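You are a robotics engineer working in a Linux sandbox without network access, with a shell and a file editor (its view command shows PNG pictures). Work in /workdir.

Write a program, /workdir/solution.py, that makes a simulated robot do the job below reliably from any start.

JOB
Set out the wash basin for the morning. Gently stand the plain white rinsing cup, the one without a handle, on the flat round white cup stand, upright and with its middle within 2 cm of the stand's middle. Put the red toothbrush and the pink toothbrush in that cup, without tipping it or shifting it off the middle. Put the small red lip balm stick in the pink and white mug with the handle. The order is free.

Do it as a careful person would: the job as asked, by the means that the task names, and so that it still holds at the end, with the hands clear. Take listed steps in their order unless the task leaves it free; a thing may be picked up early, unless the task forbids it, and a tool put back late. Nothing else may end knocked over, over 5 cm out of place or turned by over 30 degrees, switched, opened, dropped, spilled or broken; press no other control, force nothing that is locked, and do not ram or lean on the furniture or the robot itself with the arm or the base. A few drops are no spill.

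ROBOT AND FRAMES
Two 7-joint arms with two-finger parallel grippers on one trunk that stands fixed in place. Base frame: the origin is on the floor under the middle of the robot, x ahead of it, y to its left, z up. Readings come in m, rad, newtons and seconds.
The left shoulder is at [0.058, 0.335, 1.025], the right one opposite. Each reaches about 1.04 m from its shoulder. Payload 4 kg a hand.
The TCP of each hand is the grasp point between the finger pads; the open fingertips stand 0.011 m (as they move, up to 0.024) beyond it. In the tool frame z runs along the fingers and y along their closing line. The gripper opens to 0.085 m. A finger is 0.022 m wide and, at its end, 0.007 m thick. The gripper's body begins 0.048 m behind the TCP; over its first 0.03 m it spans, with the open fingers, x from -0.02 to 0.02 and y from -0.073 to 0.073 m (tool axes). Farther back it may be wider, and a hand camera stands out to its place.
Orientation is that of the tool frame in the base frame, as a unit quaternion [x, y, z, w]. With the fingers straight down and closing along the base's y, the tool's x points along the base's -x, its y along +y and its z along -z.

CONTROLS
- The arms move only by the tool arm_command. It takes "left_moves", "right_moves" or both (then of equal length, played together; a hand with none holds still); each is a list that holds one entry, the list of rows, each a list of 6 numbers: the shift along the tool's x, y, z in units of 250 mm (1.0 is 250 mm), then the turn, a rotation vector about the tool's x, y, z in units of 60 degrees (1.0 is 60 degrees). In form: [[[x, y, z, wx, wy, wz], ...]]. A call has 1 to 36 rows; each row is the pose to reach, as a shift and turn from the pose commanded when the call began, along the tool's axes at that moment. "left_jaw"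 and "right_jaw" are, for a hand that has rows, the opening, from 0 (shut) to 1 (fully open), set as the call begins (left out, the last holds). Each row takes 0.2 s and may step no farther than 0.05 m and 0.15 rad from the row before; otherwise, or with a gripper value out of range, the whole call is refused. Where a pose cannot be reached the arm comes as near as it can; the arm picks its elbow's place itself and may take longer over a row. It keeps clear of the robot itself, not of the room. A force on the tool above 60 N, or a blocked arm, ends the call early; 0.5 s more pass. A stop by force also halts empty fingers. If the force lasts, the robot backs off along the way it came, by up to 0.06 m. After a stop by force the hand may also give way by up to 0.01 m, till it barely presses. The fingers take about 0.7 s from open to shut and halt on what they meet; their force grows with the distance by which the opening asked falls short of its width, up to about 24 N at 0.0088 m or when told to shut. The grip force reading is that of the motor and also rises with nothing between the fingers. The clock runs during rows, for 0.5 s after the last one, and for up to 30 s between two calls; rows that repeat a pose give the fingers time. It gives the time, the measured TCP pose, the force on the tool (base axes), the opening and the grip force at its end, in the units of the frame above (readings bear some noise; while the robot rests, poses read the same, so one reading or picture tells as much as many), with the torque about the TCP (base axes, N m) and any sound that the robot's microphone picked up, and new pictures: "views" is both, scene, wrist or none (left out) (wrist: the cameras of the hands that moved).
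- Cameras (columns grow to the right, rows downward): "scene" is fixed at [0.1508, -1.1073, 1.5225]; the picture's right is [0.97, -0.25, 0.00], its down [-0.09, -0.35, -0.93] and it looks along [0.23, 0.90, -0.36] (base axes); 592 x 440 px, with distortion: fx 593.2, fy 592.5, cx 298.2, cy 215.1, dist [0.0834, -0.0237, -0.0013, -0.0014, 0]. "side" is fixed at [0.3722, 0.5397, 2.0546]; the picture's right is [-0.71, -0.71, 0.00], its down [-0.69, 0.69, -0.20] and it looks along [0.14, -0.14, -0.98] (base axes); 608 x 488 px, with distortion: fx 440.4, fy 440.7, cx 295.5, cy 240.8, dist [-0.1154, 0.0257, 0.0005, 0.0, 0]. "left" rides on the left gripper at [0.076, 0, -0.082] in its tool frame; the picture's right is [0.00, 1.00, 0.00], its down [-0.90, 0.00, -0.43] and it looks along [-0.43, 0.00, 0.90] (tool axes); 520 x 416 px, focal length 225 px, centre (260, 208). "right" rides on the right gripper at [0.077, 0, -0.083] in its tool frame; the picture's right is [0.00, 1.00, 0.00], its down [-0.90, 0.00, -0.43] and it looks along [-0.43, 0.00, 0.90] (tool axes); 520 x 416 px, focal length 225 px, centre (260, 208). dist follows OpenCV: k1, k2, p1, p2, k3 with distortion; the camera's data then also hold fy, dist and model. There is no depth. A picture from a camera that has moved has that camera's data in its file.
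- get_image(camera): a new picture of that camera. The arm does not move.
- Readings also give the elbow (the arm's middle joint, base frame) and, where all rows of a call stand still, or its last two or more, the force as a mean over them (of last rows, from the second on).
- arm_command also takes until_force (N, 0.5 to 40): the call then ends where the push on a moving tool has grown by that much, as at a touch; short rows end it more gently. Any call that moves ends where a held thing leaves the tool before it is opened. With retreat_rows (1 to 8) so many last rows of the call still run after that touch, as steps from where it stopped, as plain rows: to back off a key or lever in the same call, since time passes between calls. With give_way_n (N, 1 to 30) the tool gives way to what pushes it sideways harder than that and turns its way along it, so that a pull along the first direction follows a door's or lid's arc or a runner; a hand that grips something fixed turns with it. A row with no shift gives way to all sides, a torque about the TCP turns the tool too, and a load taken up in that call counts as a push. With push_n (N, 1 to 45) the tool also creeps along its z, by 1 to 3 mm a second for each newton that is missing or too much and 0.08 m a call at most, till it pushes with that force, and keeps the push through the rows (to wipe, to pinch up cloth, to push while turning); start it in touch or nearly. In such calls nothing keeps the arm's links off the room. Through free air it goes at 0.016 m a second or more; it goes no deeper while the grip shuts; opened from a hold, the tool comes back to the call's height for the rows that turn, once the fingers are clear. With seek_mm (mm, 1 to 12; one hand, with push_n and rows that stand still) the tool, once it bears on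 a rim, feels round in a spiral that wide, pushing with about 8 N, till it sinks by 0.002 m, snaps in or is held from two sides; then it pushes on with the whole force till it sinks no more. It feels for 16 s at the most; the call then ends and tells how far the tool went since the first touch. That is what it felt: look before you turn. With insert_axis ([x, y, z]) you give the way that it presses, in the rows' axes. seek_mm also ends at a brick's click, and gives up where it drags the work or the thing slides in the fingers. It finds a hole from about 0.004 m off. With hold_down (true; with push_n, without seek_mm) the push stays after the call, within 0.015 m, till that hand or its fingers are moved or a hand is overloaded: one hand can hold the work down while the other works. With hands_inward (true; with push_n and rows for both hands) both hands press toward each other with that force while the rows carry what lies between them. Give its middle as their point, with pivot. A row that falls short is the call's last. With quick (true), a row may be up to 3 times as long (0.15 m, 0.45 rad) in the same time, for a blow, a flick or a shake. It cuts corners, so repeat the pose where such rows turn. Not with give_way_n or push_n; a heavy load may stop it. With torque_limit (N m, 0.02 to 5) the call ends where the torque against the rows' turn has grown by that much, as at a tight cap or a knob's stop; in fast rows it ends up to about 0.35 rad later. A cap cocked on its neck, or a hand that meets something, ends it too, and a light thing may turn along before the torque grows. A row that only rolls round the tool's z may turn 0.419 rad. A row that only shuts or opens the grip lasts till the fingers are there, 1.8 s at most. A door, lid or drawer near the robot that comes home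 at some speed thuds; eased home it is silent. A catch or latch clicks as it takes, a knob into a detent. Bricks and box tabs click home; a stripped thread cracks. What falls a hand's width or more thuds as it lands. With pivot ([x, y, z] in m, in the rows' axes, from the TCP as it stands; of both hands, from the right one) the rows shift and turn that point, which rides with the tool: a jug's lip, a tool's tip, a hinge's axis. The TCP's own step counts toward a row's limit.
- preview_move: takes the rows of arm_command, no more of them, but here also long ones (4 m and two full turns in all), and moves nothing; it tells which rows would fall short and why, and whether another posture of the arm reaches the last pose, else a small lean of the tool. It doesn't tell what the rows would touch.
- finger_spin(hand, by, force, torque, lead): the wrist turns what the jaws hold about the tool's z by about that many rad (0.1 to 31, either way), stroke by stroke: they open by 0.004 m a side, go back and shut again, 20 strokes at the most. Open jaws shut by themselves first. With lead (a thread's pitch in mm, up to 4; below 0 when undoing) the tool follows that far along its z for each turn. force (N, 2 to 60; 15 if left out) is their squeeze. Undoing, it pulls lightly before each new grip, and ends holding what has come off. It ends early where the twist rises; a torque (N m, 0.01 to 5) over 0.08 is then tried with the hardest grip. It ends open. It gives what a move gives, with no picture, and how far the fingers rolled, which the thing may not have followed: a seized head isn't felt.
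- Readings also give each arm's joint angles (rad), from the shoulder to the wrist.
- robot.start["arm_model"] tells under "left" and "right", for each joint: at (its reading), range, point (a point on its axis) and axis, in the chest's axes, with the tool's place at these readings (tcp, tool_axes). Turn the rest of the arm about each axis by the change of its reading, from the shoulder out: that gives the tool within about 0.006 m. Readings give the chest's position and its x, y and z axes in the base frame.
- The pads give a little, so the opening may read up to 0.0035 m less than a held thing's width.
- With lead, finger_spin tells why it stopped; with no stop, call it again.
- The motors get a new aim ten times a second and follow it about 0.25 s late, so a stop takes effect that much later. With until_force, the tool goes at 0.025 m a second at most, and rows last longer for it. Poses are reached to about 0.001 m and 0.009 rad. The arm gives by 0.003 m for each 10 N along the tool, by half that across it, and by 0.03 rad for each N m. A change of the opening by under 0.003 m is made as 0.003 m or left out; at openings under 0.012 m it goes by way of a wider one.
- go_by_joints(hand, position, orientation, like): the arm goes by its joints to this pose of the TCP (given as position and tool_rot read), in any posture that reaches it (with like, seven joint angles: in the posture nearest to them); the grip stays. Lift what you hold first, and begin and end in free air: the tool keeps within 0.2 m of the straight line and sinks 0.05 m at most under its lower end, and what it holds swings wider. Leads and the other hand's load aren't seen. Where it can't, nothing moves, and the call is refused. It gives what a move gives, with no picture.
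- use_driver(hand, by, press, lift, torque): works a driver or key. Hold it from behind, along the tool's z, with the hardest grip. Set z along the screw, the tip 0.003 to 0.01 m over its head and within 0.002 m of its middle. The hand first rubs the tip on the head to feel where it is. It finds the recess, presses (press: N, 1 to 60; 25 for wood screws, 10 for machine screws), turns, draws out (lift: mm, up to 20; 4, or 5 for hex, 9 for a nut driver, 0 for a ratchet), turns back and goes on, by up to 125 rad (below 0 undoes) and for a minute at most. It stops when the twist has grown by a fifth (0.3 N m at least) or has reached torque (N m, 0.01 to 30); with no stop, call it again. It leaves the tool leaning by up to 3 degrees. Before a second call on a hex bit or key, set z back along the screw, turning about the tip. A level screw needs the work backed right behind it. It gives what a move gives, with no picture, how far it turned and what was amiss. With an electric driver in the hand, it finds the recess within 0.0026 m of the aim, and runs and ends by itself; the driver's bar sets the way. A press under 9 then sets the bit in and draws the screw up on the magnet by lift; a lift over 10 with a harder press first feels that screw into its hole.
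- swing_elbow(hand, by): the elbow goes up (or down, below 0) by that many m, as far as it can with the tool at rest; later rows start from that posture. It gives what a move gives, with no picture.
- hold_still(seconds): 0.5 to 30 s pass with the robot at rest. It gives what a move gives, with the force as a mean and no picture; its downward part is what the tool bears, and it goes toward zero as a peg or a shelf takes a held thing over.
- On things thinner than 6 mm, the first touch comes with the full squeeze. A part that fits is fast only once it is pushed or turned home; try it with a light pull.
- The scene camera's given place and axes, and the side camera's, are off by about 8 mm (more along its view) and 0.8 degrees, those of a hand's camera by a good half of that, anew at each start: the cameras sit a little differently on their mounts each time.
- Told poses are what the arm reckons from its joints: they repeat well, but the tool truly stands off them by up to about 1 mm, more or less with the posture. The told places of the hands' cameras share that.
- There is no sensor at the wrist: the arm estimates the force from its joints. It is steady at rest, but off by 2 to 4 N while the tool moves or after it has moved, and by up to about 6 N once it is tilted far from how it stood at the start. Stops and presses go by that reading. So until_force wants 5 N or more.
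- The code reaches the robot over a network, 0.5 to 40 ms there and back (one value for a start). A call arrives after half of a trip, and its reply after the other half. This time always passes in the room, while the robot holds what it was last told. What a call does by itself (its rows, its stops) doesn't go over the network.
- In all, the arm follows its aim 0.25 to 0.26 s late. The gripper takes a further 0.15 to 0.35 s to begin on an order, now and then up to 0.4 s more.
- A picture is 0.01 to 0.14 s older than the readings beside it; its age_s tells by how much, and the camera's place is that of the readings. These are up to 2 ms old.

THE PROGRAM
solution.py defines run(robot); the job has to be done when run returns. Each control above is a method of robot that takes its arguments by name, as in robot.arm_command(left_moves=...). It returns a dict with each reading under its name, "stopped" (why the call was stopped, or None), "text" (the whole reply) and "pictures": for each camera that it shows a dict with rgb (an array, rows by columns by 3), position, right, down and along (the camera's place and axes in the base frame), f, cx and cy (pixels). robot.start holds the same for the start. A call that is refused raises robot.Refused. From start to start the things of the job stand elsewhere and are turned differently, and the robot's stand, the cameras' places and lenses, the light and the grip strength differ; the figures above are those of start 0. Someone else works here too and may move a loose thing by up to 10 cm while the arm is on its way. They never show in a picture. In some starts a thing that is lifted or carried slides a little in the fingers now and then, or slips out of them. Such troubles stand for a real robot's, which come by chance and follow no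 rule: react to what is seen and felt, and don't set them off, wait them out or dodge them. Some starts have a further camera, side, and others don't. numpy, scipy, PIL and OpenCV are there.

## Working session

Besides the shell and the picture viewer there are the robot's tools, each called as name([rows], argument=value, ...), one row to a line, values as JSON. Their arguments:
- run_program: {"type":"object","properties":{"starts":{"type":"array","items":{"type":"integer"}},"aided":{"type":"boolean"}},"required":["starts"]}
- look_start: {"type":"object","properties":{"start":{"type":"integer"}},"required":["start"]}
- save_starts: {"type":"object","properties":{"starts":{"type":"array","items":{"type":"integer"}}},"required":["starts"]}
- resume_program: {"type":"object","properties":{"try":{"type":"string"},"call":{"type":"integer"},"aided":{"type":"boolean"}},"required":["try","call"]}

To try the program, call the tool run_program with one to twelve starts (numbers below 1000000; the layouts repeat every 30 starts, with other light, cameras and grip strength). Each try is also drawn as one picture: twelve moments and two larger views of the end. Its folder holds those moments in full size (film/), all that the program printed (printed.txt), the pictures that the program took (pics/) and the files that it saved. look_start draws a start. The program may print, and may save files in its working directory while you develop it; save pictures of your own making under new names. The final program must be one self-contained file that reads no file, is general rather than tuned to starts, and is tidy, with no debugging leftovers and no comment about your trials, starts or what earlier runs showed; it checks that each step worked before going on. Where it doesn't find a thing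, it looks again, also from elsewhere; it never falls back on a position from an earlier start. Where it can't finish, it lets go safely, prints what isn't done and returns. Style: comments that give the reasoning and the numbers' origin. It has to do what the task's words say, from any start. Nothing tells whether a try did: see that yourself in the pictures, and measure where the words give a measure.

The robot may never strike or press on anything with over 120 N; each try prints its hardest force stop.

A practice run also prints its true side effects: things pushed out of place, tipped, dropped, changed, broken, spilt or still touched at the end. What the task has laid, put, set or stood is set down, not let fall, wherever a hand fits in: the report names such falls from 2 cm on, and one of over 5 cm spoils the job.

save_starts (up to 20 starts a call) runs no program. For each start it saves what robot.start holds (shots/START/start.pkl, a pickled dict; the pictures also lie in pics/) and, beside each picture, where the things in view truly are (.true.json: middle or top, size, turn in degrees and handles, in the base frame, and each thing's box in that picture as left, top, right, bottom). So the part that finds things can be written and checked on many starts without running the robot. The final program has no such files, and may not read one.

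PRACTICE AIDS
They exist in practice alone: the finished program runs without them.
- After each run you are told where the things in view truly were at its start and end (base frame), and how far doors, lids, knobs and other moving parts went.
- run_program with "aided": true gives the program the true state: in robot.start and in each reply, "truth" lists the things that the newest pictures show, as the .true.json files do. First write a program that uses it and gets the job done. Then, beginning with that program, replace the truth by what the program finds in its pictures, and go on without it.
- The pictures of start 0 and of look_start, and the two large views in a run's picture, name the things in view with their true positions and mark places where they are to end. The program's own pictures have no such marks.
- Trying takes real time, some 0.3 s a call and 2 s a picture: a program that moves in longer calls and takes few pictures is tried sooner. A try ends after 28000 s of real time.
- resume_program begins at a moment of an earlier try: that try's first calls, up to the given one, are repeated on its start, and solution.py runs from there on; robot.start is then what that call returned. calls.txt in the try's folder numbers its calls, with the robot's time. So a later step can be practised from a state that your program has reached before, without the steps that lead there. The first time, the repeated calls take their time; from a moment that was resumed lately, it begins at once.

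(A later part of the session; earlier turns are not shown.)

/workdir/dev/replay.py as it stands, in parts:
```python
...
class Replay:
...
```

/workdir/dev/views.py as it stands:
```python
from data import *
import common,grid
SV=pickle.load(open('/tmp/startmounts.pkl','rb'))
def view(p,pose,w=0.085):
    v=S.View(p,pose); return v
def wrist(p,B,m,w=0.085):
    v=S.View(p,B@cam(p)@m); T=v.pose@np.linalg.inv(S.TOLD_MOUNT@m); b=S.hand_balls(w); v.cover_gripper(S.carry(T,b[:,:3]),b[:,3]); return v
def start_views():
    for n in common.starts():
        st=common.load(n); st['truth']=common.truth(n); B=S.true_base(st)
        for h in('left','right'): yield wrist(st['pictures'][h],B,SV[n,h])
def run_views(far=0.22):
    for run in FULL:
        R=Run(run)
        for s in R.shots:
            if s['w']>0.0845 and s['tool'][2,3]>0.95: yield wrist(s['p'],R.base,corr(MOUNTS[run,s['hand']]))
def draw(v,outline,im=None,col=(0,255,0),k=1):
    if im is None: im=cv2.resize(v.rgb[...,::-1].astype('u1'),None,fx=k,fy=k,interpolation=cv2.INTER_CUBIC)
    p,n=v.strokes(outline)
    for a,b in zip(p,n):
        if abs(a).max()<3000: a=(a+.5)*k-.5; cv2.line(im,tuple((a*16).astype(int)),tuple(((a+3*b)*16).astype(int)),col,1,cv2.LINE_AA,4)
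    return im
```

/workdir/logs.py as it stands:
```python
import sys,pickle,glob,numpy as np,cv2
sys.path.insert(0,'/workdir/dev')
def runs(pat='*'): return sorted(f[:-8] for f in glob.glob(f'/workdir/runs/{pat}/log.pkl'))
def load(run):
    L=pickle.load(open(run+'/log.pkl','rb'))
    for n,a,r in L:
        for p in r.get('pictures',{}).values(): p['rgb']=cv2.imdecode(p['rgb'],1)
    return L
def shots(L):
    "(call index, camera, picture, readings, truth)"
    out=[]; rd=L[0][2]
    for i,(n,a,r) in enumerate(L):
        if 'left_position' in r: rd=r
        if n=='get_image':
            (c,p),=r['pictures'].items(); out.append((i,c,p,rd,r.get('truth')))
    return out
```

```bash
cd /workdir && cat dev/rec.py dev/drop.py dev/ed.py dev/log.sh dev/all.sh; cat dev/fake.py; ls runs | tail -30
```

```text
import pickle, time, traceback, sys
def true_things(reply):
    th=reply.get('truth'); return [] if th is None else th['things'] if isinstance(th,dict) else th
def true_base(start):
    r=[x for x in true_things(start) if x['name']=='toothbrush' and x['size'][2]>0.17][0]
    R=turn(np.radians(r['yaw']-10)*UP)
    t=np.array(list(r['centre'][:2])+[0])-R@np.array([0.0805,-0.3555,0])
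    return np.linalg.inv(make_pose(t,R))
G={'raw':{},'job':None}
def mm(v): return '('+' '.join('%.1f'%(1000*x) for x in v)+')'
def take(reply):
    job=G['job']
    if job is None or not true_things(reply): return
    names={'rinsing cup':CUP,'cup stand':STAND,'lip balm stick':BALM,'gargling mug':MUG}
    short=[x for x in true_things(reply) if x['name']=='toothbrush' and max(x['size'])<0.17]
    for x in true_things(reply):
        k=names.get(x['name'],x['name'] if 'toothbrush stand' in x['name'] or 'tube' in x['name'] or 'soap' in x['name'] else None)
        if x['name']=='toothbrush':
            c=carry(job.body.base,[x['centre']])[0]
            if max(x['size'])>0.17: k='blue' if np.linalg.norm(c[:2]-(0.171,-0.43))<0.02 else RED
            elif len(short)==2: k=PINK if x is short[0] else 'white'
            else: k='white' if np.linalg.norm(c[:2]-(carry(job.body.base,[G['raw']['white']['centre']])[0][:2] if 'white' in G['raw'] else (0.143,-0.315)))<0.014 else PINK
        if k:
            old=G['raw'].get(k)
            if old and (np.linalg.norm(np.subtract(x['centre'],old['centre']))>0.004 or isinstance(k,str) and abs(x['yaw']-old['yaw'])>5) and k is not G.get('busy'): print('  **',N(),'MOVED',getattr(k,'name',k),mm(np.subtract(x['centre'],old['centre'])),'yaw',x['yaw']-old['yaw'],'tilt',x['tilt'],'busy',G.get('busy') and G['busy'].name)
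            G['raw'][k]=x
    if not any(h.load for h in job.hands): G['busy']=None
def off(t):
    x=G['raw'].get(t.kind)
    if not x: return ''
    c=np.array(x['centre'],float)
    if t.kind is STAND: c=c-0.0095*level(x['yaw']+180)
    if t.kind is MUG: c=c-0.0125*level(x['yaw'])
    return 'err %s true tilt %s'%(mm(t.middle-carry(G['job'].body.base,[c])[0]),x['tilt'])
class Recorder:
    def __init__(s,robot): s.r=robot; s.start=robot.start; s.Refused=robot.Refused; s.log=[('start',{},robot.start)]; G['rec']=s
    def __getattr__(s,name):
        def call(**a):
            r=getattr(s.r,name)(**a); s.log.append((name,a,r))
            if r.get('stopped'): print('   %s call'%('--' if 'changed by as much' in r['stopped'] else '!!'),len(s.log)-1,r['stopped'])
            for k in r:
                if 'sound' in k or 'heard' in k: print('   !! call',len(s.log)-1,k,r[k])
            if name=='get_image': take(r)
            return r
        return call
def wrap(owner,name,after):
    f=owner[name] if isinstance(owner,dict) else getattr(owner,name)
    def g(*a,**k):
        r=f(*a,**k); after(r,*a); return r
    owner.__setitem__(name,g) if isinstance(owner,dict) else setattr(owner,name,g)
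def N(): return '#%d'%(len(G['rec'].log)-1)
def show(t): return '%s %s t%.0f %s'%(t.kind.name,mm(t.middle),t.tilt,off(t))
def hp(p): return 'heading %.0f pitch %.0f'%(heading_of(p[:3,2]),np.degrees(np.arcsin(-p[2,2])))
def peek(hand,what):
    G['busy']=hand.load.kind
    if true_things(G['rec'].start):
        G['rec'].get_image(camera=hand.name); print('   ',N(),what,show(hand.load.moved(hand.pose)),'w',hand.opening)
wrap(globals(),'search',lambda r,k,*a:print('    search %s s%.2f'%(k.name,r[1]),show(r[0]) if r[0] else ''))
wrap(globals(),'rim_support',lambda r,t,v:print('    rim',N(),t.kind.name,'%.2f'%r))
wrap(globals(),'red_within',lambda r,*a:print('    red within',r))
wrap(globals(),'locate_basin',lambda r,*a:print('  basin s%.2f'%r[1]))
wrap(globals(),'find_things',lambda r,*a:[print('  found',N(),show(t)) for t in r.values()])
_fa=find_again
def find_again(t,v):
    r=_fa(t,v)
    if len(v)==1: print('  again',N(),'s%.2f'%r[1],'shift',mm(r[0].foot-t.foot),show(r[0]))
    return r
wrap(Job,'__init__',lambda r,job,*a:G.update(job=job))
wrap(Eyes,'align',lambda r,e,*a:true_things(G['rec'].start) and print('  map off',[mm((carry(e.body.base@np.linalg.inv(true_base(G['rec'].start)),[p])[0]-p)[:2]) for p in ((0.08,-0.36,0.85),(0.08,0.4,0.85))]))
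wrap(Job,'plan_grasp',lambda r,job,h,t:print('  grasp',t.kind.name,h.name,hp(r[0]),'opening',r[1],'gap %.4f'%least_gap(way_in(r[0][None]),hand_balls(r[1]),job.shapes(t.kind))[0]))
wrap(Job,'plan_place',lambda r,job,h:print('  place',hp(r[1]),'lean to %.0f'%heading_of(r[1][:3,:3]@h.load.axis),'gap %.4f'%least_gap(way_in(r[1][None]),hand_balls(release_opening(h)),job.shapes(h.load.kind))[0]))
wrap(Job,'pick',lambda r,job,h,k:peek(h,'gripped'))
wrap(globals(),'as_it_hangs',lambda r,b,v:print('    hangs',N(),mm(r.foot-b.foot)))
wrap(Eyes,'look_through',lambda r,e,h:true_things(G['rec'].start) and print('   ',N(),'over',show(h.load.moved(h.pose)),'w',h.opening))
wrap(Job,'lower',lambda r,job,h,f:(print('    lowered to',mm((h.pose-f)[:3,3]),h.read('force')),peek(h,'down')))
wrap(Hand,'travel',lambda r,h,*a:r and print('   !! travel',N(),r))
_run=run
def run(robot):
    rec=Recorder(robot); t=time.time(); c=time.process_time()
    so=sys.stdout; sys.stdout=open('debug.txt','w',buffering=1)
    try: _run(rec)
    except Exception: traceback.print_exc(file=sys.stdout); print('CRASH')
    finally:
        sys.stdout=so; print(''.join(l[:130].strip()+'\n' for l in open('debug.txt') if not l.startswith(' ') or '!!' in l or '**' in l)[-900:],end='')
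        out=[]
        for n,a,r in rec.log:
            r=dict(r); r['pictures']={k:{**p,'rgb':cv2.imencode('.png',p['rgb'])[1]} for k,p in r.get('pictures',{}).items()}; out.append((n,a,r))
        pickle.dump(out,open('log.pkl','wb')); print('real s',round(time.time()-t),'cpu s',round(time.process_time()-c))

# practice only: lets a carried thing fall once, to exercise the recovery
DROP={}
_travel=Hand.travel
def _dropping(hand,goal,shapes,onward):
    if 'rng' not in DROP:
        DROP['rng']=r=np.random.default_rng(int(abs(G['rec'].start['left_position'][0])*1e4))
        DROP['todo']=PLAN(r)
    r=DROP['rng']
    if hand.load and hand.load.kind in DROP['todo']:
        what=DROP['todo'].pop(hand.load.kind); share=r.uniform(0.1,0.9)
        if what=='drop':
            print('DROP',hand.load.kind.name,'at %.2f'%share,N())
            hand.move(between(hand.pose,goal,[share]),Hand.LADEN); hand.grip(min(hand.opening+0.02,0.085)); hand.move([shifted(hand.pose,0.03*UP*(hand.load.kind is CUP))],Hand.LADEN); hand.grip(0)
            return 'it left the hand'
        a=np.radians(r.choice([-1,1])*r.uniform(6,15)); p=hand.load.at(hand.load.kind.length-NECK); print('SKEW',hand.load.kind.name,round(np.degrees(a)))
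        hand.load=hand.load.moved(make_pose(p,turn((0,a,0)))@make_pose(-p))
    return _travel(hand,goal,shapes,onward)
Hand.travel=_dropping
def PLAN(r):
    a,b=(RED,PINK) if r.random()<0.5 else (PINK,RED)
    return {CUP:'drop',a:'drop',b:'skew',BALM:'drop'}
def sub(f,a,b):
    f='/workdir/src/'+{'a':'a_geom','b':'b_arm','c':'c_see','d':'d_job'}[f]+'.py'
    s=open(f).read(); assert s.count(a)==1,(f,a,s.count(a)); open(f,'w').write(s.replace(a,b))
# log.sh RUN [from-regex] : compact debug log
grep -v "MOVED red toothbrush (-\?116" /workdir/runs/*$1/debug.txt | sed 's/ toothbrush//g; s/rinsing //g; s/true tilt /T/; s/ err / e/; s/\.[0-9]\([ )]\)/\1/g' | awk -v p="${2:-.}" '$0~p{f=1} f' | grep -v "found.*\(stand\|mug\)" | grep -v "search cup stand" | cut -c1-120
cd /workdir; (python3 dev/fake.py ${1:-0} $(seq 0 14) > /tmp/f1.txt &  python3 dev/fake.py ${1:-0} $(seq 15 31) > /tmp/f2.txt; wait); cat /tmp/f1.txt /tmp/f2.txt
"""kinematic stand-in for the robot"""
import sys,pickle,json,io,contextlib,time,numpy as np
sys.path.insert(0,'/workdir')
import common
def load_src(extra=()):
    import glob,types
    m=types.ModuleType('sol'); sys.modules['sol']=m
    src=''.join(open(f).read() for f in sorted(glob.glob('/workdir/src/[a-z]_*.py'))+list(extra))
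    open('/tmp/sol_dev.py','w').write(src)
    exec(compile(src,'/tmp/sol_dev.py','exec'),m.__dict__); return m
S=load_src(['/workdir/dev/aided.py'])
class Refused(Exception): pass
class Fake:
    Refused=Refused
    def __init__(s,n):
        s.start=common.load(n); s.start['truth']=common.truth(n)
        s.base=S.true_base(s.start); s.ch={h:S.Chain(s.start,h) for h in('left','right')}
        s.q={h:np.array(s.start[h+'_joint angles']) for h in s.ch}; s.w={h:0.085 for h in s.ch}; s.held={}; s.clock=0
        import data; s.things={k:S.Thing(k,c-S.UP*k.length/2,S.UP) for k,(c,x) in data.things(s.start['truth'],s.base).items()}
        s.nj=s.njl=0; s.minbend=9; s.minroom=9; s.sw=[]; s.mingap=9
    def pose(s,h): return s.ch[h].forward(s.q[h])[0]
    def read(s,stopped=None):
        r={'stopped':stopped,'clock':round(s.clock,1),'pictures':{}}
        for h in s.ch:
            p,pts,_=s.ch[h].forward(s.q[h])
            r.update({h+'_position':p[:3,3],h+'_tool_rot':S.Rotation.from_matrix(p[:3,:3]).as_quat(),h+'_grip_width':s.w[h],h+'_joint angles':s.q[h].round(3),h+'_elbow':pts[3],h+'_force':[0,0,0],h+'_gripper_force':20*(h in s.held)})
        return r
    def arm_command(s,until_force=None,**a):
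        for h in s.ch:
            if h+'_moves' not in a: continue
            rows=np.array(a[h+'_moves'][0]); assert len(rows)<=36
            p0=s.pose(h)
            if h+'_jaw' in a:
                w=a[h+'_jaw']*0.085
                if h in s.held:
                    if w>s.w[h]: s.held.pop(h); s.w[h]=w
                else:
                    s.w[h]=w; P=s.base@p0
                    for k,t in s.things.items():
                        pts=t.at(np.linspace(0,k.length,40)); d=np.linalg.norm(pts-(P[:3,3]+0.006*P[:3,2]),axis=1).min()
                        if d<0.012 and w<2*k.top_radius-0.003: s.held[h]=t.moved(np.linalg.inv(P)); s.w[h]=2*k.top_radius-0.002
            prev=np.eye(4)
            for i,row in enumerate(rows):
                d=S.make_pose(row[:3]*0.25,S.turn(row[3:]*np.radians(60))); st=np.linalg.inv(prev)@d; prev=d
                assert np.linalg.norm(st[:3,3])<=0.05 and np.linalg.norm(S.turn_of(st[:3,:3]))<=0.15
                q=s.ch[h].solve(p0@d,s.q[h]); s.clock+=0.2
                if q is None: return s.read('falls short')
                s.q[h]=q; s.minbend=min(s.minbend,q[5]); s.minroom=min(s.minroom,s.ch[h].room(q))
                P=s.base@s.pose(h); hb=S.hand_balls(s.w[h])
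                gs=[S.clearance(S.carry(P,hb[:,:3]),hb[:,3],[x]) for x in S.ROOM]
                if min(gs)<min(0.003,s.mingap-0.002): print('gap',round(min(gs),4),int(np.argmin(gs)),P[:3,3].round(3),P[:3,2].round(2),round(s.clock),h in s.held,i,len(rows))
                s.mingap=min(s.mingap,*gs)
                if h in s.held:
                    t=s.things[s.held[h].kind]=s.held[h].moved(P)
                    floor=s.things[S.STAND].top[2] if t.kind is S.CUP else s.things[S.MUG if t.kind is S.BALM else S.CUP].foot[2]+0.005
                    if until_force and t.foot[2]<floor+0.0005: return s.read('the force on the tool changed by as much as was asked')
        s.clock+=0.5
        return s.read()
    def go_by_joints(s,hand,position,orientation,like):
        q=s.ch[hand].solve(S.make_pose(position,S.Rotation.from_quat(orientation).as_matrix()),np.array(like))
        s.clock+=0.6+3*np.abs(q-s.q[hand]).max(); s.q[hand]=q; s.nj+=1
        if hand in s.held: s.things[s.held[hand].kind]=s.held[hand].moved(s.base@s.pose(hand)); s.njl+=1
        return s.read()
def install(f):
    class FakeEyes:
        def __init__(s,body,hands): s.body=body; s.first_views=[]
        def set_basin(s,*a): s.body.base=f.base
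        def align(s,v): pass
        def look(s,hand): return s
        def without(s,t): return s
        look_through=look
    S.Eyes=FakeEyes; S.rim_support=lambda *a:1; S.as_it_hangs=lambda b,v:b; S.locate_basin=lambda v:(None,1); S.find_things=lambda kinds,v,a:{k:f.things[k] for k in kinds}; S.find_again=lambda t,v:(f.things[t.kind],1)
def main():
    pg,pp,tr=S.Job.plan_grasp,S.Job.plan_place,S.Hand.travel
    def hp(p): return 'heading %.0f pitch %.0f'%(S.heading_of(p[:3,2]),np.degrees(np.arcsin(-p[2,2])))
    def g(job,h,t):
        r=pg(job,h,t); print('  grasp',t.kind.name,h.name,hp(r[0]),'opening',r[1],'gap %.4f'%S.least_gap(S.way_in(r[0][None]),S.hand_balls(r[1]),job.shapes(t.kind))[0]); return r
    def p(job,h):
        r=pp(job,h); print('  place',hp(r[1]),'lean to %.0f'%S.heading_of(r[1][:3,:3]@h.load.axis),'gap %.4f'%S.least_gap(S.way_in(r[1][None]),S.hand_balls(S.release_opening(h)),job.shapes(h.load.kind))[0]); return r
    def t(h,goal,*a):
        r=tr(h,goal,*a)
        if r: print('travel',r,h.pose[:3,3].round(3),goal[:3,3].round(3))
        return r
    S.Job.plan_grasp,S.Job.plan_place,S.Hand.travel=g,p,t
    for n in map(int,sys.argv[2:]):
        f=Fake(n); install(f); out=io.StringIO(); t0=time.time()
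        with contextlib.redirect_stdout(out): S.run(f)
        L=out.getvalue().splitlines()
        print(n,'clock %.0f room %.2f gap %.3f cpu %.0f joints %d laden %d'%(f.clock,f.minroom,f.mingap,time.time()-t0,f.nj,f.njl),[l for l in L if l[0]!=' '],flush=True)
        if sys.argv[1]=='1': print('\n'.join(L))
if __name__=='__main__':
    sys.modules['fake']=sys.modules['__main__']; main()
008_start39
008_start41
008_start44
008_start50
009_start60
009_start61
009_start65
009_start69
009_start71
009_start73
009_start83
009_start85
010_start100
010_start102
010_start104
010_start105
010_start106
010_start107
010_start109
010_start110
010_start92
010_start93
010_start96
010_start97
011_start120
011_start121
011_start122
011_start123
011_start130
011_start134
```

```bash
cd /workdir && bash dev/log.sh 011_start121 "DROP red" | head -90; cat dev/replay.py; cat dev/pics.py
```

```text
DROP red at 0.16 #60
Setback with the red: the red is not in the hand
    search red s0.63 red (14 -400 789) t83 e(-5 -48 -9) T90
    search pink s0.74 pink (145 -285 875) t1 e(4 1 0) T0
    search cup s0.74 cup (-100 -365 845) t2 e(-1 0 0) T0
  found #74 red (14 -400 789) t83 e(-5 -48 -9) T90
  found #74 pink (144 -284 875) t0 e(3 1 0) T0
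  found #74 cup (-100 -363 844) t0 e(-1 1 -0) T0
Setback with the red: no room to take the red
    search red s0.56 red (29 -278 793) t92 e(10 74 -4) T90
    search pink s0.75 pink (145 -285 877) t2 e(4 1 2) T0
    search cup s0.73 cup (-100 -365 845) t2 e(-1 -0 0) T0
  found #80 red (29 -278 793) t92 e(10 74 -4) T90
  found #80 pink (143 -284 876) t0 e(2 1 1) T0
  found #80 cup (-100 -363 844) t0 e(-1 1 -0) T0
Setback with the red: no room to take the red
    search red s0.56 red (29 -277 793) t91 e(10 75 -4) T90
    search pink s0.75 pink (145 -284 876) t2 e(4 1 1) T0
    search cup s0.72 cup (-100 -365 845) t2 e(-1 0 0) T0
  found #86 red (29 -277 793) t91 e(10 75 -4) T90
  found #86 pink (144 -284 876) t0 e(3 1 1) T0
  found #86 cup (-100 -364 844) t0 e(-1 1 -0) T0
  grasp red left heading -9 pitch 67 opening 0.04 gap -0.0015
  again #88 s0.58 shift (0 -3 0) red (30 -280 793) t91 e(11 71 -4) T90
  again #90 s0.57 shift (-2 -9 0) red (28 -286 794) t91 e(9 66 -4) T90
   -- call 92 stopped in row 3 (left hand): the force on the tool changed by as much as was asked; the commanded pose no
    #94 gripped red (31 -277 794) t91 e(12 74 -3) T90 w 0.0
Setback with the red: the red is not in the hand
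    search red s0.57 red (45 -280 793) t92 e(21 72 -4) T90
    search pink s0.79 pink (146 -285 877) t3 e(5 0 2) T0
    search cup s0.75 cup (-100 -365 845) t2 e(-1 0 0) T0
  found #107 red (45 -280 793) t92 e(21 72 -4) T90
  found #107 pink (143 -284 876) t0 e(2 1 1) T0
  found #107 cup (-100 -364 844) t0 e(-1 1 -0) T0
  grasp red left heading -16 pitch 69 opening 0.04 gap -0.0011
  again #109 s0.58 shift (-0 -6 -0) red (45 -287 793) t92 e(20 65 -4) T90
  again #111 s0.56 shift (1 7 -0) red (48 -274 794) t92 e(24 78 -3) T90
   -- call 113 stopped in row 4 (left hand): the force on the tool changed by as much as was asked; the commanded pose n
    #115 gripped red (46 -281 794) t92 e(20 72 -3) T90 w 0.0
Setback with the red: the red is not in the hand
    search red s0.68 red (1 -408 793) t89 e(-28 -51 -4) T90
    search pink s0.75 pink (145 -285 876) t2 e(4 1 1) T0
    search cup s0.73 cup (-100 -365 845) t2 e(-1 0 0) T0
  found #128 red (1 -408 793) t89 e(-28 -51 -4) T90
  found #128 pink (143 -284 876) t0 e(2 1 1) T0
  found #128 cup (-100 -363 844) t0 e(-1 1 -0) T0
  grasp red left heading -52 pitch 66 opening 0.04 gap -0.0007
  again #130 s0.65 shift (-0 -3 0) red (1 -411 793) t89 e(-28 -55 -4) T90
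  again #132 s0.60 shift (0 -0 0) red (2 -408 794) t89 e(-27 -52 -3) T90
   -- call 134 stopped in row 4 (left hand): the force on the tool changed by as much as was asked; the commanded pose n
    #136 gripped red (3 -409 794) t89 e(-28 -52 -3) T90 w 0.0
Setback with the red: the red is not in the hand
    search red s0.68 red (62 -288 795) t89 e(36 64 0) T90
    search pink s0.75 pink (145 -285 876) t2 e(4 1 1) T0
    search cup s0.73 cup (-100 -365 845) t2 e(-1 0 0) T0
  found #146 red (62 -288 795) t89 e(36 64 0) T90
  found #146 pink (144 -284 876) t0 e(3 1 1) T0
  found #146 cup (-100 -363 844) t0 e(-1 1 -0) T0
  grasp pink left heading -50 pitch 20 opening 0.04 gap 0.0068
  again #148 s0.74 shift (-0 -0 -0) pink (143 -284 876) t0 e(2 1 1) T0
  again #150 s0.77 shift (0 -1 -0) pink (144 -286 876) t0 e(3 -0 1) T0
    #153 gripped pink (143 -285 876) t0 e(2 0 1) T0 w 0.0139
  place heading -60 pitch 40 lean to -60 gap 0.0104
SKEW pink 12
    #156 over pink (-90 -379 986) t2 e(6 -4 -0) T10 w 0.0139
    hangs #156 (-12 20 1)
  place heading -60 pitch 39 lean to -60 gap 0.0104
    #158 over pink (-93 -376 988) t10 e(3 -0 1) T9 w 0.0139
    hangs #158 (-0 1 0)
    rim #158 cup 1.00
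    lowered to (-0 -0 -0) [-0 -2  3.6]
    #161 down pink (-92 -378 882) t20 e(3 0 0) T19 w 0.0139
    search red s0.67 red (55 -300 796) t89 e(30 52 1) T90
    search pink s0.84 pink (-93 -384 875) t31 e(2 1 0) T31
    search cup s0.70 cup (-99 -366 845) t2 e(-0 1 0) T0
  found #170 red (55 -300 796) t89 e(30 52 1) T90
  found #170 pink (-93 -384 875) t31 e(2 1 0) T31
  found #170 cup (-100 -364 844) t0 e(-1 2 -0) T0
    search mug s0.78 mug (139 419 821) t2 e(-1 1 1) T0
    red within 0
    search lip balm s0.73 lip balm (245 352 822) t4 e(1 0 -1) T0
  found #179 lip balm (243 351 824) t0 e(-0 -0 -0) T0
  grasp lip balm left heading 5 pitch 35 opening 0.05 gap 0.0244
  again #185 s0.66 shift (0 0 -0) lip balm (243 351 824) t0 e(-0 0 -0) T0
  again #187 s0.53 shift (0 0 -0) lip balm (243 352 824) t0 e(-0 0 -0) T0
    #190 gripped lip balm (243 351 824) t0 e(-0 -0 0) T0 w 0.0168
  place heading 40 pitch 35 lean to -89 gap 0.0059
DROP lip balm at 0.35 #191
Setback with the lip balm: the lip balm is not in the hand
    search mug s0.80 mug (140 419 819) t2 e(-0 1 -0) T0
"Eyes on a logged run: R=Replay('009_start60'); R.view(call)"
import sys,re; sys.path.insert(0,'/workdir/dev')
from views import *
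class Replay:
    def __init__(s,name):
        s.path=logs.runs('*'+name)[-1]; s.L=logs.load(s.path); s.start=s.L[0][2]; s.text=open(s.path+'/debug.txt').read()
        s.body=S.Body(s); s.hands={n:S.Hand(s.body,n) for n in('left','right')}; s.eyes=S.Eyes(s.body,list(s.hands.values()))
        s.eyes.set_basin(np.linalg.inv(S.true_base(s.start)) if 'truth' in s.start else S.locate_basin(s.eyes.first_views)[0],[])
        s.shots=[i for i,(n,a,r) in enumerate(s.L) if n=='get_image']
    def go(s,i):
        s.i=i; s.body.readings=[r for n,a,r in s.L[:i] if 'left_position' in r][-1]; return s.hands[s.L[i][1]['camera']]
    def get_image(s,camera): return s.L[s.i][2]
    def view(s,i): return s.eyes.look(s.go(i))
    def survey(s,i): return [s.view(j) for j in s.shots if j<=i][-3:] if 0 else [s.view(j) for j in [j for j in s.shots if j<=i][-3:]]
    def true(s,i): return things(s.L[i][2].get('truth'),s.body.base)
    def calls(s,pat): return [int(x) for x in re.findall(r'#(\d+) '+pat,s.text)]
"pics.py run call[,call..] [x0 y0 x1 y1 scale] ... -> v/a.png"
import sys; sys.path.insert(0,'/workdir')
import logs,grid,cv2
def get(run,calls,box=None):
    L=logs.load(logs.runs('*'+run)[-1]); out=[]
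    for c in calls:
        while not L[c][2].get('pictures'): c-=1
        im=list(L[c][2]['pictures'].values())[0]['rgb'][...,::-1]
        out.append((im[box[1]:box[3],box[0]:box[2]] if box else im,'%s#%d'%(run,c)))
    return out
if __name__=='__main__':
    box=[int(x) for x in sys.argv[1].split(',')] if sys.argv[1]!='-' else None; o=[]
    for a in sys.argv[4:]:
        r,c=a.split(':'); o+=get(r,[int(x) for x in c.split(',')],box)
    grid.grid([i for i,l in o],int(sys.argv[3]),'/workdir/v/a.png',[l for i,l in o],float(sys.argv[2]))
```

```bash
cd /workdir && python3 dev/pics.py - 0.9 3 011_start121:70,72,74,88,90,94
```

```text
(no output)
```

View /workdir/v/a.png

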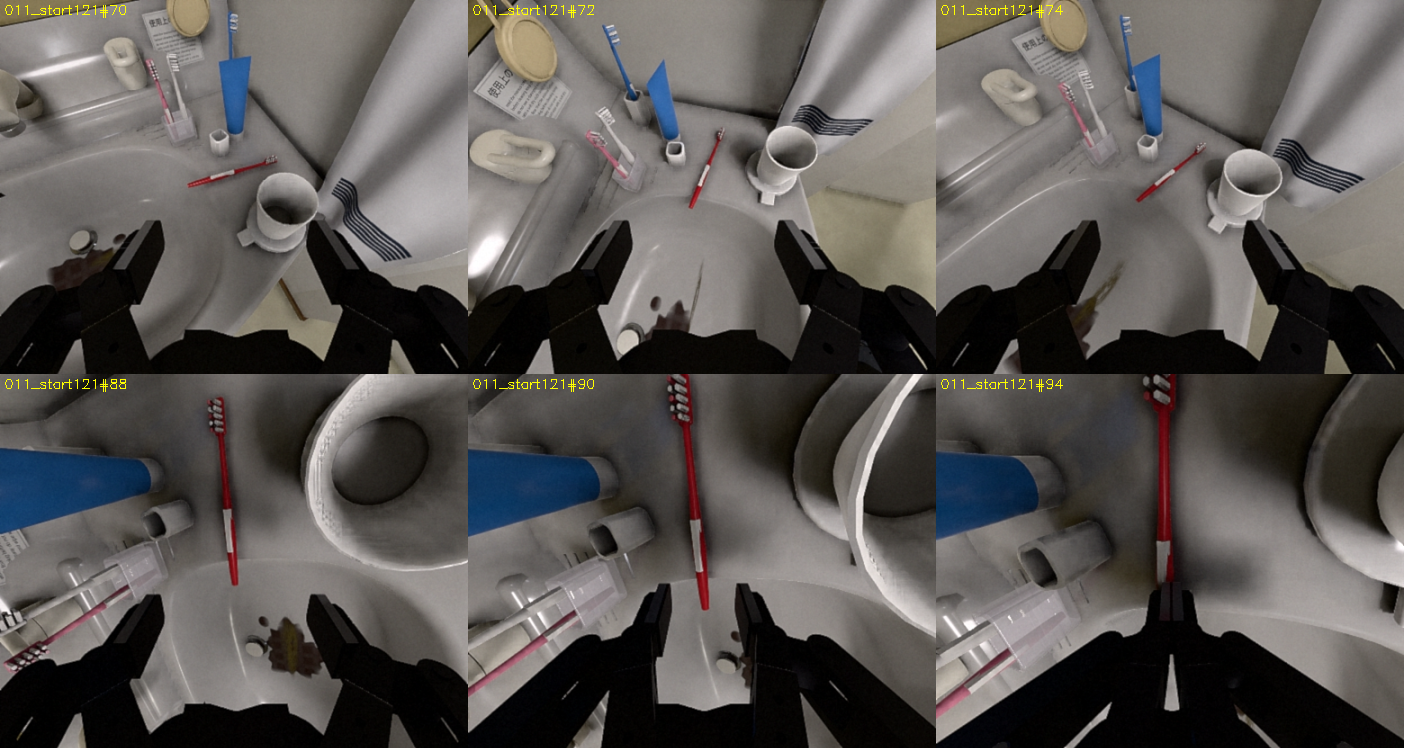

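```bash
cd /workdir && cat dev/views.py | head -40; cat > /tmp/t1.py <<'E'
import sys; sys.path.insert(0,'/workdir/dev')
from replay import *
R=Replay('011_start121')
for i in (90,91,92,93,94,112,113,114,133,134,135):
    n,a,r=R.L[i]
    if 'left_position' in r:
        R.body.readings=r; h=R.hands['left']; p=h.pose
        print(i,n,{k:(v if not k.endswith('moves') else len(v[0])) for k,v in a.items()},(p[:3,3]*1000).round(1),p[:3,2].round(2),p[:3,1].round(2),r['left_force'],r['left_grip_width'],r['stopped'])
print(R.L[94][2]['truth'])
E
python3 /tmp/t1.py
```

```text
from data import *
import common,grid
SV=pickle.load(open('/tmp/startmounts.pkl','rb'))
def view(p,pose,w=0.085):
    v=S.View(p,pose); return v
def wrist(p,B,m,w=0.085):
    v=S.View(p,B@cam(p)@m); T=v.pose@np.linalg.inv(S.TOLD_MOUNT@m); b=S.hand_balls(w); v.cover_gripper(S.carry(T,b[:,:3]),b[:,3]); return v
def start_views():
    for n in common.starts():
        st=common.load(n); st['truth']=common.truth(n); B=S.true_base(st)
        for h in('left','right'): yield wrist(st['pictures'][h],B,SV[n,h])
def run_views(far=0.22):
    for run in FULL:
        R=Run(run)
        for s in R.shots:
            if s['w']>0.0845 and s['tool'][2,3]>0.95: yield wrist(s['p'],R.base,corr(MOUNTS[run,s['hand']]))
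def draw(v,outline,im=None,col=(0,255,0),k=1):
    if im is None: im=cv2.resize(v.rgb[...,::-1].astype('u1'),None,fx=k,fy=k,interpolation=cv2.INTER_CUBIC)
    p,n=v.strokes(outline)
    for a,b in zip(p,n):
        if abs(a).max()<3000: a=(a+.5)*k-.5; cv2.line(im,tuple((a*16).astype(int)),tuple(((a+3*b)*16).astype(int)),col,1,cv2.LINE_AA,4)
    return im
91 arm_command {'left_moves': 9, 'until_force': 8} [  13.1 -313.7  820.8] [ 0.38 -0.06 -0.92] [-0.9   0.2  -0.38] [1.0, -1.7, 2.6] 0.0403 None
92 arm_command {'left_moves': 12, 'until_force': 5} [  13.5 -313.4  820.8] [ 0.37 -0.06 -0.93] [-0.9   0.21 -0.38] [-0.5, -0.6, 1.2] 0.0403 stopped in row 3 (left hand): the force on the tool changed by as much as was asked; the commanded pose now lies on the row's line, as far along as the tool got
93 arm_command {'left_moves': 6, 'left_jaw': 0.0} [  12.4 -313.7  821.2] [ 0.38 -0.06 -0.92] [-0.9   0.2  -0.39] [-1.5, -1.5, 3.0] 0.0 None
112 arm_command {'left_moves': 9, 'until_force': 8} [  23.7 -313.9  820.7] [ 0.35 -0.1  -0.93] [-0.87  0.35 -0.36] [-1.2, -1.6, 3.8] 0.0403 None
113 arm_command {'left_moves': 12, 'until_force': 5} [  24.2 -314.1  820.7] [ 0.35 -0.1  -0.93] [-0.86  0.35 -0.36] [-0.9, -1.6, 1.7] 0.0403 stopped in row 4 (left hand): the force on the tool changed by as much as was asked; the commanded pose now lies on the row's line, as far along as the tool got
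114 arm_command {'left_moves': 6, 'left_jaw': 0.0} [  23.3 -314.   819.7] [ 0.35 -0.1  -0.93] [-0.86  0.35 -0.36] [0.2, -1.8, 0.2] 0.0 None
133 arm_command {'left_moves': 9, 'until_force': 8} [  14.7 -365.3  822. ] [ 0.26 -0.32 -0.91] [ 0.82 -0.43  0.38] [0.9, -0.1, 2.8] 0.04 None
134 arm_command {'left_moves': 12, 'until_force': 5} [  14.6 -365.4  822. ] [ 0.26 -0.32 -0.91] [ 0.82 -0.43  0.38] [0.1, -0.8, 2.1] 0.0403 stopped in row 4 (left hand): the force on the tool changed by as much as was asked; the commanded pose now lies on the row's line, as far along as the tool got
135 arm_command {'left_moves': 6, 'left_jaw': 0.0} [  14.4 -365.5  824.2] [ 0.26 -0.32 -0.91] [ 0.82 -0.43  0.38] [0.0, -0.5, 4.2] 0.0 None
[{'name': 'rinsing cup', 'centre': [0.783, 0.097, 0.845], 'size': [0.074, 0.07, 0.085], 'yaw': -36.0, 'tilt': 0, 'foot_top_z': [0.802, 0.887]}, {'name': 'cup stand', 'centre': [0.779, 0.102, 0.796], 'size': [0.113, 0.094, 0.012], 'yaw': -45.0, 'tilt': 0, 'foot_top_z': [0.79, 0.802]}, {'name': 'toothbrush', 'centre': [0.856, 0.19, 0.798], 'size': [0.01, 0.017, 0.175], 'yaw': -148.0, 'tilt': 90, 'foot_top_z': [0.79, 0.807]}, {'name': 'toothbrush', 'centre': [0.896, 0.323, 0.875], 'size': [0.01, 0.017, 0.155], 'yaw': -45.0, 'tilt': 0, 'foot_top_z': [0.798, 0.953]}, {'name': 'lip balm stick', 'centre': [0.516, 0.846, 0.824], 'size': [0.017, 0.017, 0.068], 'yaw': -46.0, 'tilt': 0, 'foot_top_z': [0.79, 0.858]}, {'name': 'gargling mug', 'centre': [0.385, 0.824, 0.82], 'size': [0.095, 0.07, 0.06], 'yaw': 159.0, 'tilt': 0, 'foot_top_z': [0.79, 0.85]}, {'name': 'white toothbrush stand', 'centre': [0.899, 0.232, 0.812], 'size': [0.03, 0.03, 0.045], 'yaw': -35.0, 'tilt': 0, 'foot_top_z': [0.79, 0.835]}, {'name': 'toothpaste tube', 'centre': [0.95, 0.217, 0.867], 'size': [0.05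, 0.034, 0.155], 'yaw': -55.0, 'tilt': 0, 'foot_top_z': [0.79, 0.945]}, {'name': 'clear toothbrush stand', 'centre': [0.907, 0.316, 0.82], 'size': [0.056, 0.03, 0.06], 'yaw': -45.0, 'tilt': 0, 'foot_top_z': [0.79, 0.85]}, {'name': 'toothbrush', 'centre': [0.918, 0.303, 0.875], 'size': [0.01, 0.017, 0.155], 'yaw': 15.0, 'tilt': 0, 'foot_top_z': [0.798, 0.953]}, {'name': 'tall toothbrush stand', 'centre': [1.018, 0.247, 0.825], 'size': [0.03, 0.03, 0.07], 'yaw': -45.0, 'tilt': 0, 'foot_top_z': [0.79, 0.86]}, {'name': 'toothbrush', 'centre': [1.018, 0.244, 0.885], 'size': [0.01, 0.017, 0.175], 'yaw': -5.0, 'tilt': 0, 'foot_top_z': [0.798, 0.973]}, {'name': 'basin tap', 'centre': [0.959, 0.429, 0.917], 'handles': [[0.915, 0.385, 0.933]], 'moves': 'turns', 'axis': [-0.71, 0.71, 0.0], 'pivot': [0.979, 0.448, 0.908], 'now': -0.0, 'shut_open': [0.0, 28.0]}, {'name': 'hand towel', 'centre': [0.809, 0.002, 1.028], 'corners': [[0.868, 0.043, 1.131], [0.826, 0.061, 0.791], [0.749, -0.044, 0.904], [0.768, -0.054, 1.222]], 'top_z': 1.259, 'own_corners': [[0.826, 0.061, 0.791], [0.757, -0.043, 0.771], [0.763, -0.05, 0.836], [0.862, 0.037, 0.842]], 'lies_open': 0.05}, {'name': 'scalp brush', 'centre': [1.072, 0.344, 0.968], 'size': [0.08, 0.012, 0.122], 'yaw': -45.0, 'tilt': 0, 'foot_top_z': [0.907, 1.029]}, {'name': 'pop-up plug', 'centre': [0.667, 0.496, 0.652], 'moves': 'slides', 'axis': [0.0, 0.0, 1.0], 'now': 0.012, 'shut_open': [0.0, 0.012]}]
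```

```bash
cd /workdir && for k in "rinsing cup" "mug" "lip balm" "cup stand"; do echo "$k"; cat runs/009*/debug.txt runs/01[01]*/debug.txt | grep "search $k s" | grep "tilt 0" | sed 's/.* t\([0-9]*\) .*/\1/' | sort -n | uniq -c | awk '{printf "%s:%s ",$2,$1}'; echo; done; bash dev/log.sh 011_start123 "DROP cup" | grep -v "pink\|red" | head -30; bash dev/log.sh 011_start123 "DROP lip" | head -30
```

```text
rinsing cup
1:15 2:110 3:43 
mug
0:11 1:44 2:28 3:1 
lip balm
0:1 1:2 2:10 3:8 4:9 5:4 6:4 7:3 
cup stand
1:2 2:5 3:11 4:11 5:18 6:22 7:16 8:17 9:15 10:19 11:15 12:9 13:8 14:5 15:4 16:1 17:4 21:1 22:1 
DROP cup at 0.78 #14
Setback with the cup: the cup is not in the hand
    search cup s0.55 cup (-95 -386 841) t16 e(-1 1 2) T19
  found #27 cup (-99 -394 832) t0 e(-5 -7 -6) T19
  grasp cup left heading -105 pitch 35 opening 0.085 gap 0.0225
  again #36 s0.17 shift (-6 -13 0) cup (-106 -407 832) t0 e(-12 -20 -6) T19
Setback with the cup: the cup is no longer where it was
    search cup s0.25 cup (-101 -391 842) t11 e(-7 -4 3) T19
    search cup s0.53 cup (-94 -386 843) t17 e(-0 0 4) T19
  found #55 cup (-97 -397 832) t0 e(-3 -9 -6) T19
  grasp cup left heading -105 pitch 35 opening 0.085 gap 0.0235
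  again #60 s0.07 shift (0 3 -0) cup (-97 -393 832) t0 e(-3 -5 -6) T19
Setback with the cup: the cup is no longer where it was
    search cup s0.30 cup (-99 -389 842) t13 e(-5 -1 3) T19
  found #73 cup (-99 -394 832) t0 e(-5 -7 -6) T19
  grasp cup left heading -105 pitch 35 opening 0.085 gap 0.0227
  again #75 s0.14 shift (-6 -13 0) cup (-106 -408 832) t0 e(-12 -20 -6) T19
Setback with the cup: the cup is no longer where it was
    search cup s0.20 cup (-99 -393 843) t9 e(-5 -5 4) T19
    search cup s0.55 cup (-94 -385 844) t18 e(-0 1 5) T19
  found #92 cup (-104 -404 832) t0 e(-10 -17 -6) T19
  grasp cup left heading -105 pitch 35 opening 0.085 gap 0.0160
  again #94 s0.09 shift (7 10 -0) cup (-96 -394 832) t0 e(-2 -7 -6) T19
Setback with the cup: the cup is no longer where it was
    search cup s0.56 cup (-96 -386 841) t17 e(-2 0 2) T19
  found #101 cup (-99 -394 832) t0 e(-5 -7 -6) T19
  grasp cup left heading -105 pitch 35 opening 0.085 gap 0.0224
  again #103 s0.13 shift (-6 -13 0) cup (-106 -408 832) t0 e(-12 -20 -6) T19
Setback with the cup: the cup is no longer where it was
    search cup s0.54 cup (-95 -387 841) t17 e(-1 0 2) T19
DROP lip balm at 0.77 #223
Setback with the lip balm: the lip balm is not in the hand
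    search mug s0.76 mug (-42 347 821) t1 e(0 -1 1) T0
    red within 0
    search lip balm s0.37 lip balm (7 348 824) t7 e(2 -0 0) T0
    search mug s0.76 mug (-42 347 821) t0 e(0 -1 1) T0
    red within 0
    search lip balm s0.41 lip balm (5 349 823) t3 e(1 0 -0) T0
  found #243 lip balm (3 348 824) t0 e(-0 -0 0) T0
Setback with the lip balm: no room to take the lip balm
    search mug s0.77 mug (-42 348 821) t1 e(0 -0 1) T0
    red within 0
    search lip balm s0.37 lip balm (8 350 823) t7 e(3 1 -0) T0
    search mug s0.77 mug (-42 347 821) t1 e(-0 -1 1) T0
    red within 0
    search lip balm s0.40 lip balm (5 349 823) t3 e(1 0 -0) T0
    search mug s0.67 mug (-42 346 823) t1 e(0 -2 3) T0
    red within 0
    search lip balm s0.47 lip balm (3 347 827) t1 e(-1 -1 3) T0
  found #261 lip balm (3 347 824) t0 e(-0 -0 0) T0
Setback with the lip balm: no room to take the lip balm
    search mug s0.75 mug (-42 348 820) t1 e(0 -0 0) T0
    red within 0
    search lip balm s0.38 lip balm (8 348 824) t7 e(3 0 0) T0
    search mug s0.74 mug (-43 347 822) t0 e(-0 -1 2) T0
    red within 0
    search lip balm s0.42 lip balm (5 349 824) t4 e(1 0 0) T0
  found #273 lip balm (3 348 824) t0 e(-0 -0 0) T0
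Setback with the lip balm: no room to take the lip balm
    search mug s0.75 mug (-42 347 821) t1 e(0 -1 1) T0
```

```bash
cd /workdir && cat dev/t_rep.py; cat dev/data.py; cat dev/aided.py | head -30
```

```text
"recomputes every three-view survey of logged runs: t_rep.py GLOB"
import sys,glob; sys.path.insert(0,'/workdir/dev')
from replay import *
sup={}
_s=S.search
def search(k,v,a):
    r=_s(k,v,a); sup[k]=r[1]; return r
S.search=search
for path in sorted(p for g in sys.argv[1:] for p in glob.glob('/workdir/runs/'+g)):
    name=path.split('/')[-1]; R=Replay(name); out=[]
    for kinds,pat,mid in ((S.ERRANDS[0],'cup stand',S.RIGHT_END.middle),(S.ERRANDS[1],'mug',S.LEFT_END.middle)):
        for i in sorted(set(int(x) for x in re.findall(r'found #(\d+) '+pat,R.text))):
            sup.clear(); F=S.find_things(kinds,R.survey(i),np.array(mid))
            out.append(''.join('%s%d'%(k.name[:2] if k is not S.STAND else 'st',10*sup.get(k,0))+('' if k in F else '!')+('*' if k in F and k in S.BRUSHES and S.CUP in F and F[S.CUP].holds(F[k]) else '') for k in kinds))
    print(name[-3:],*out,flush=True)
"logged pictures with true camera poses and true things, all in the basin frame"
import sys,os,pickle; sys.path.insert(0,'/workdir'); sys.path.insert(0,'/workdir/dev')
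import numpy as np,cv2,logs
from fake import S
np.set_printoptions(precision=4,suppress=True,linewidth=200)
MOUNTS=pickle.load(open('/workdir/mounts.pkl','rb'))
def cam(p): return S.make_pose(p['position'],S.Rotation.from_matrix(np.array([p['right'],p['down'],p['along']]).T).as_matrix())
def tool(rd,h): return S.make_pose(rd[h+'_position'],S.Rotation.from_quat(rd[h+'_tool_rot']).as_matrix())
def corr(m): return S.make_pose(m[:3],S.turn(m[3:]))
def things(truth,base):
    "kind -> (centre, raw) in basin frame"
    out={}
    if truth is None: return out
    names={'rinsing cup':S.CUP,'cup stand':S.STAND,'lip balm stick':S.BALM,'gargling mug':S.MUG}
    for x in (truth['things'] if isinstance(truth,dict) else truth):
        k=names.get(x['name']); c=np.array(x.get('centre',[0,0,0]),float)
        if x['name']=='toothbrush':
            q=S.carry(base,[c])[0]
            if np.linalg.norm(q[:2]-(0.171,-0.43))<0.008 or np.linalg.norm(q[:2]-(0.143,-0.315))<0.012: continue
            k=S.RED if max(x['size'])>0.17 else S.PINK
        if k is S.STAND: c=c-0.0095*S.level(x['yaw']+180)
        if k is S.MUG: c=c-0.0125*S.level(x['yaw'])
        if k: out[k]=(S.carry(base,[c])[0],x)
    return out
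class Run:
    def __init__(s,run):
        s.name=run.split('/')[-1]; s.L=logs.load(run); s.start=s.L[0][2]; s.base=S.true_base(s.start); s.path=run
        s.shots=[]
        for i,c,p,rd,t in logs.shots(s.L):
            m=MOUNTS.get((run,c))
            if m is None: continue
            s.shots.append(dict(i=i,hand=c,p=p,rd=rd,cam=s.base@cam(p)@corr(m),tool=s.base@tool(rd,c),w=rd[c+'_grip_width'],things=things(t,s.base)))
def pix(sh,P):
    q=S.carry(np.linalg.inv(sh['cam']),np.atleast_2d(P)); return q[:,:2]/q[:,2:]*225.1+(259.5,207.5)
def crop(sh,P,r,size=None):
    u,v=pix(sh,P)[0]; im=cv2.getRectSubPix(sh['p']['rgb'][...,::-1].copy(),(2*r,2*r),(float(u),float(v)))
    return cv2.resize(im,(size,size),interpolation=cv2.INTER_CUBIC) if size else im
FULL=[r for r in logs.runs('00[78]*') if not r.endswith('start2')]


def true_things(reply):
    th=reply['truth']; return th['things'] if isinstance(th,dict) else th
def true_base(start):
    r=[x for x in true_things(start) if x['name']=='toothbrush' and x['size'][2]>0.17][0]
    R=turn(np.radians(r['yaw']-10)*UP)
    t=np.array(list(r['centre'][:2])+[0])-R@np.array([0.0805,-0.3555,0])
    return np.linalg.inv(make_pose(t,R))
```

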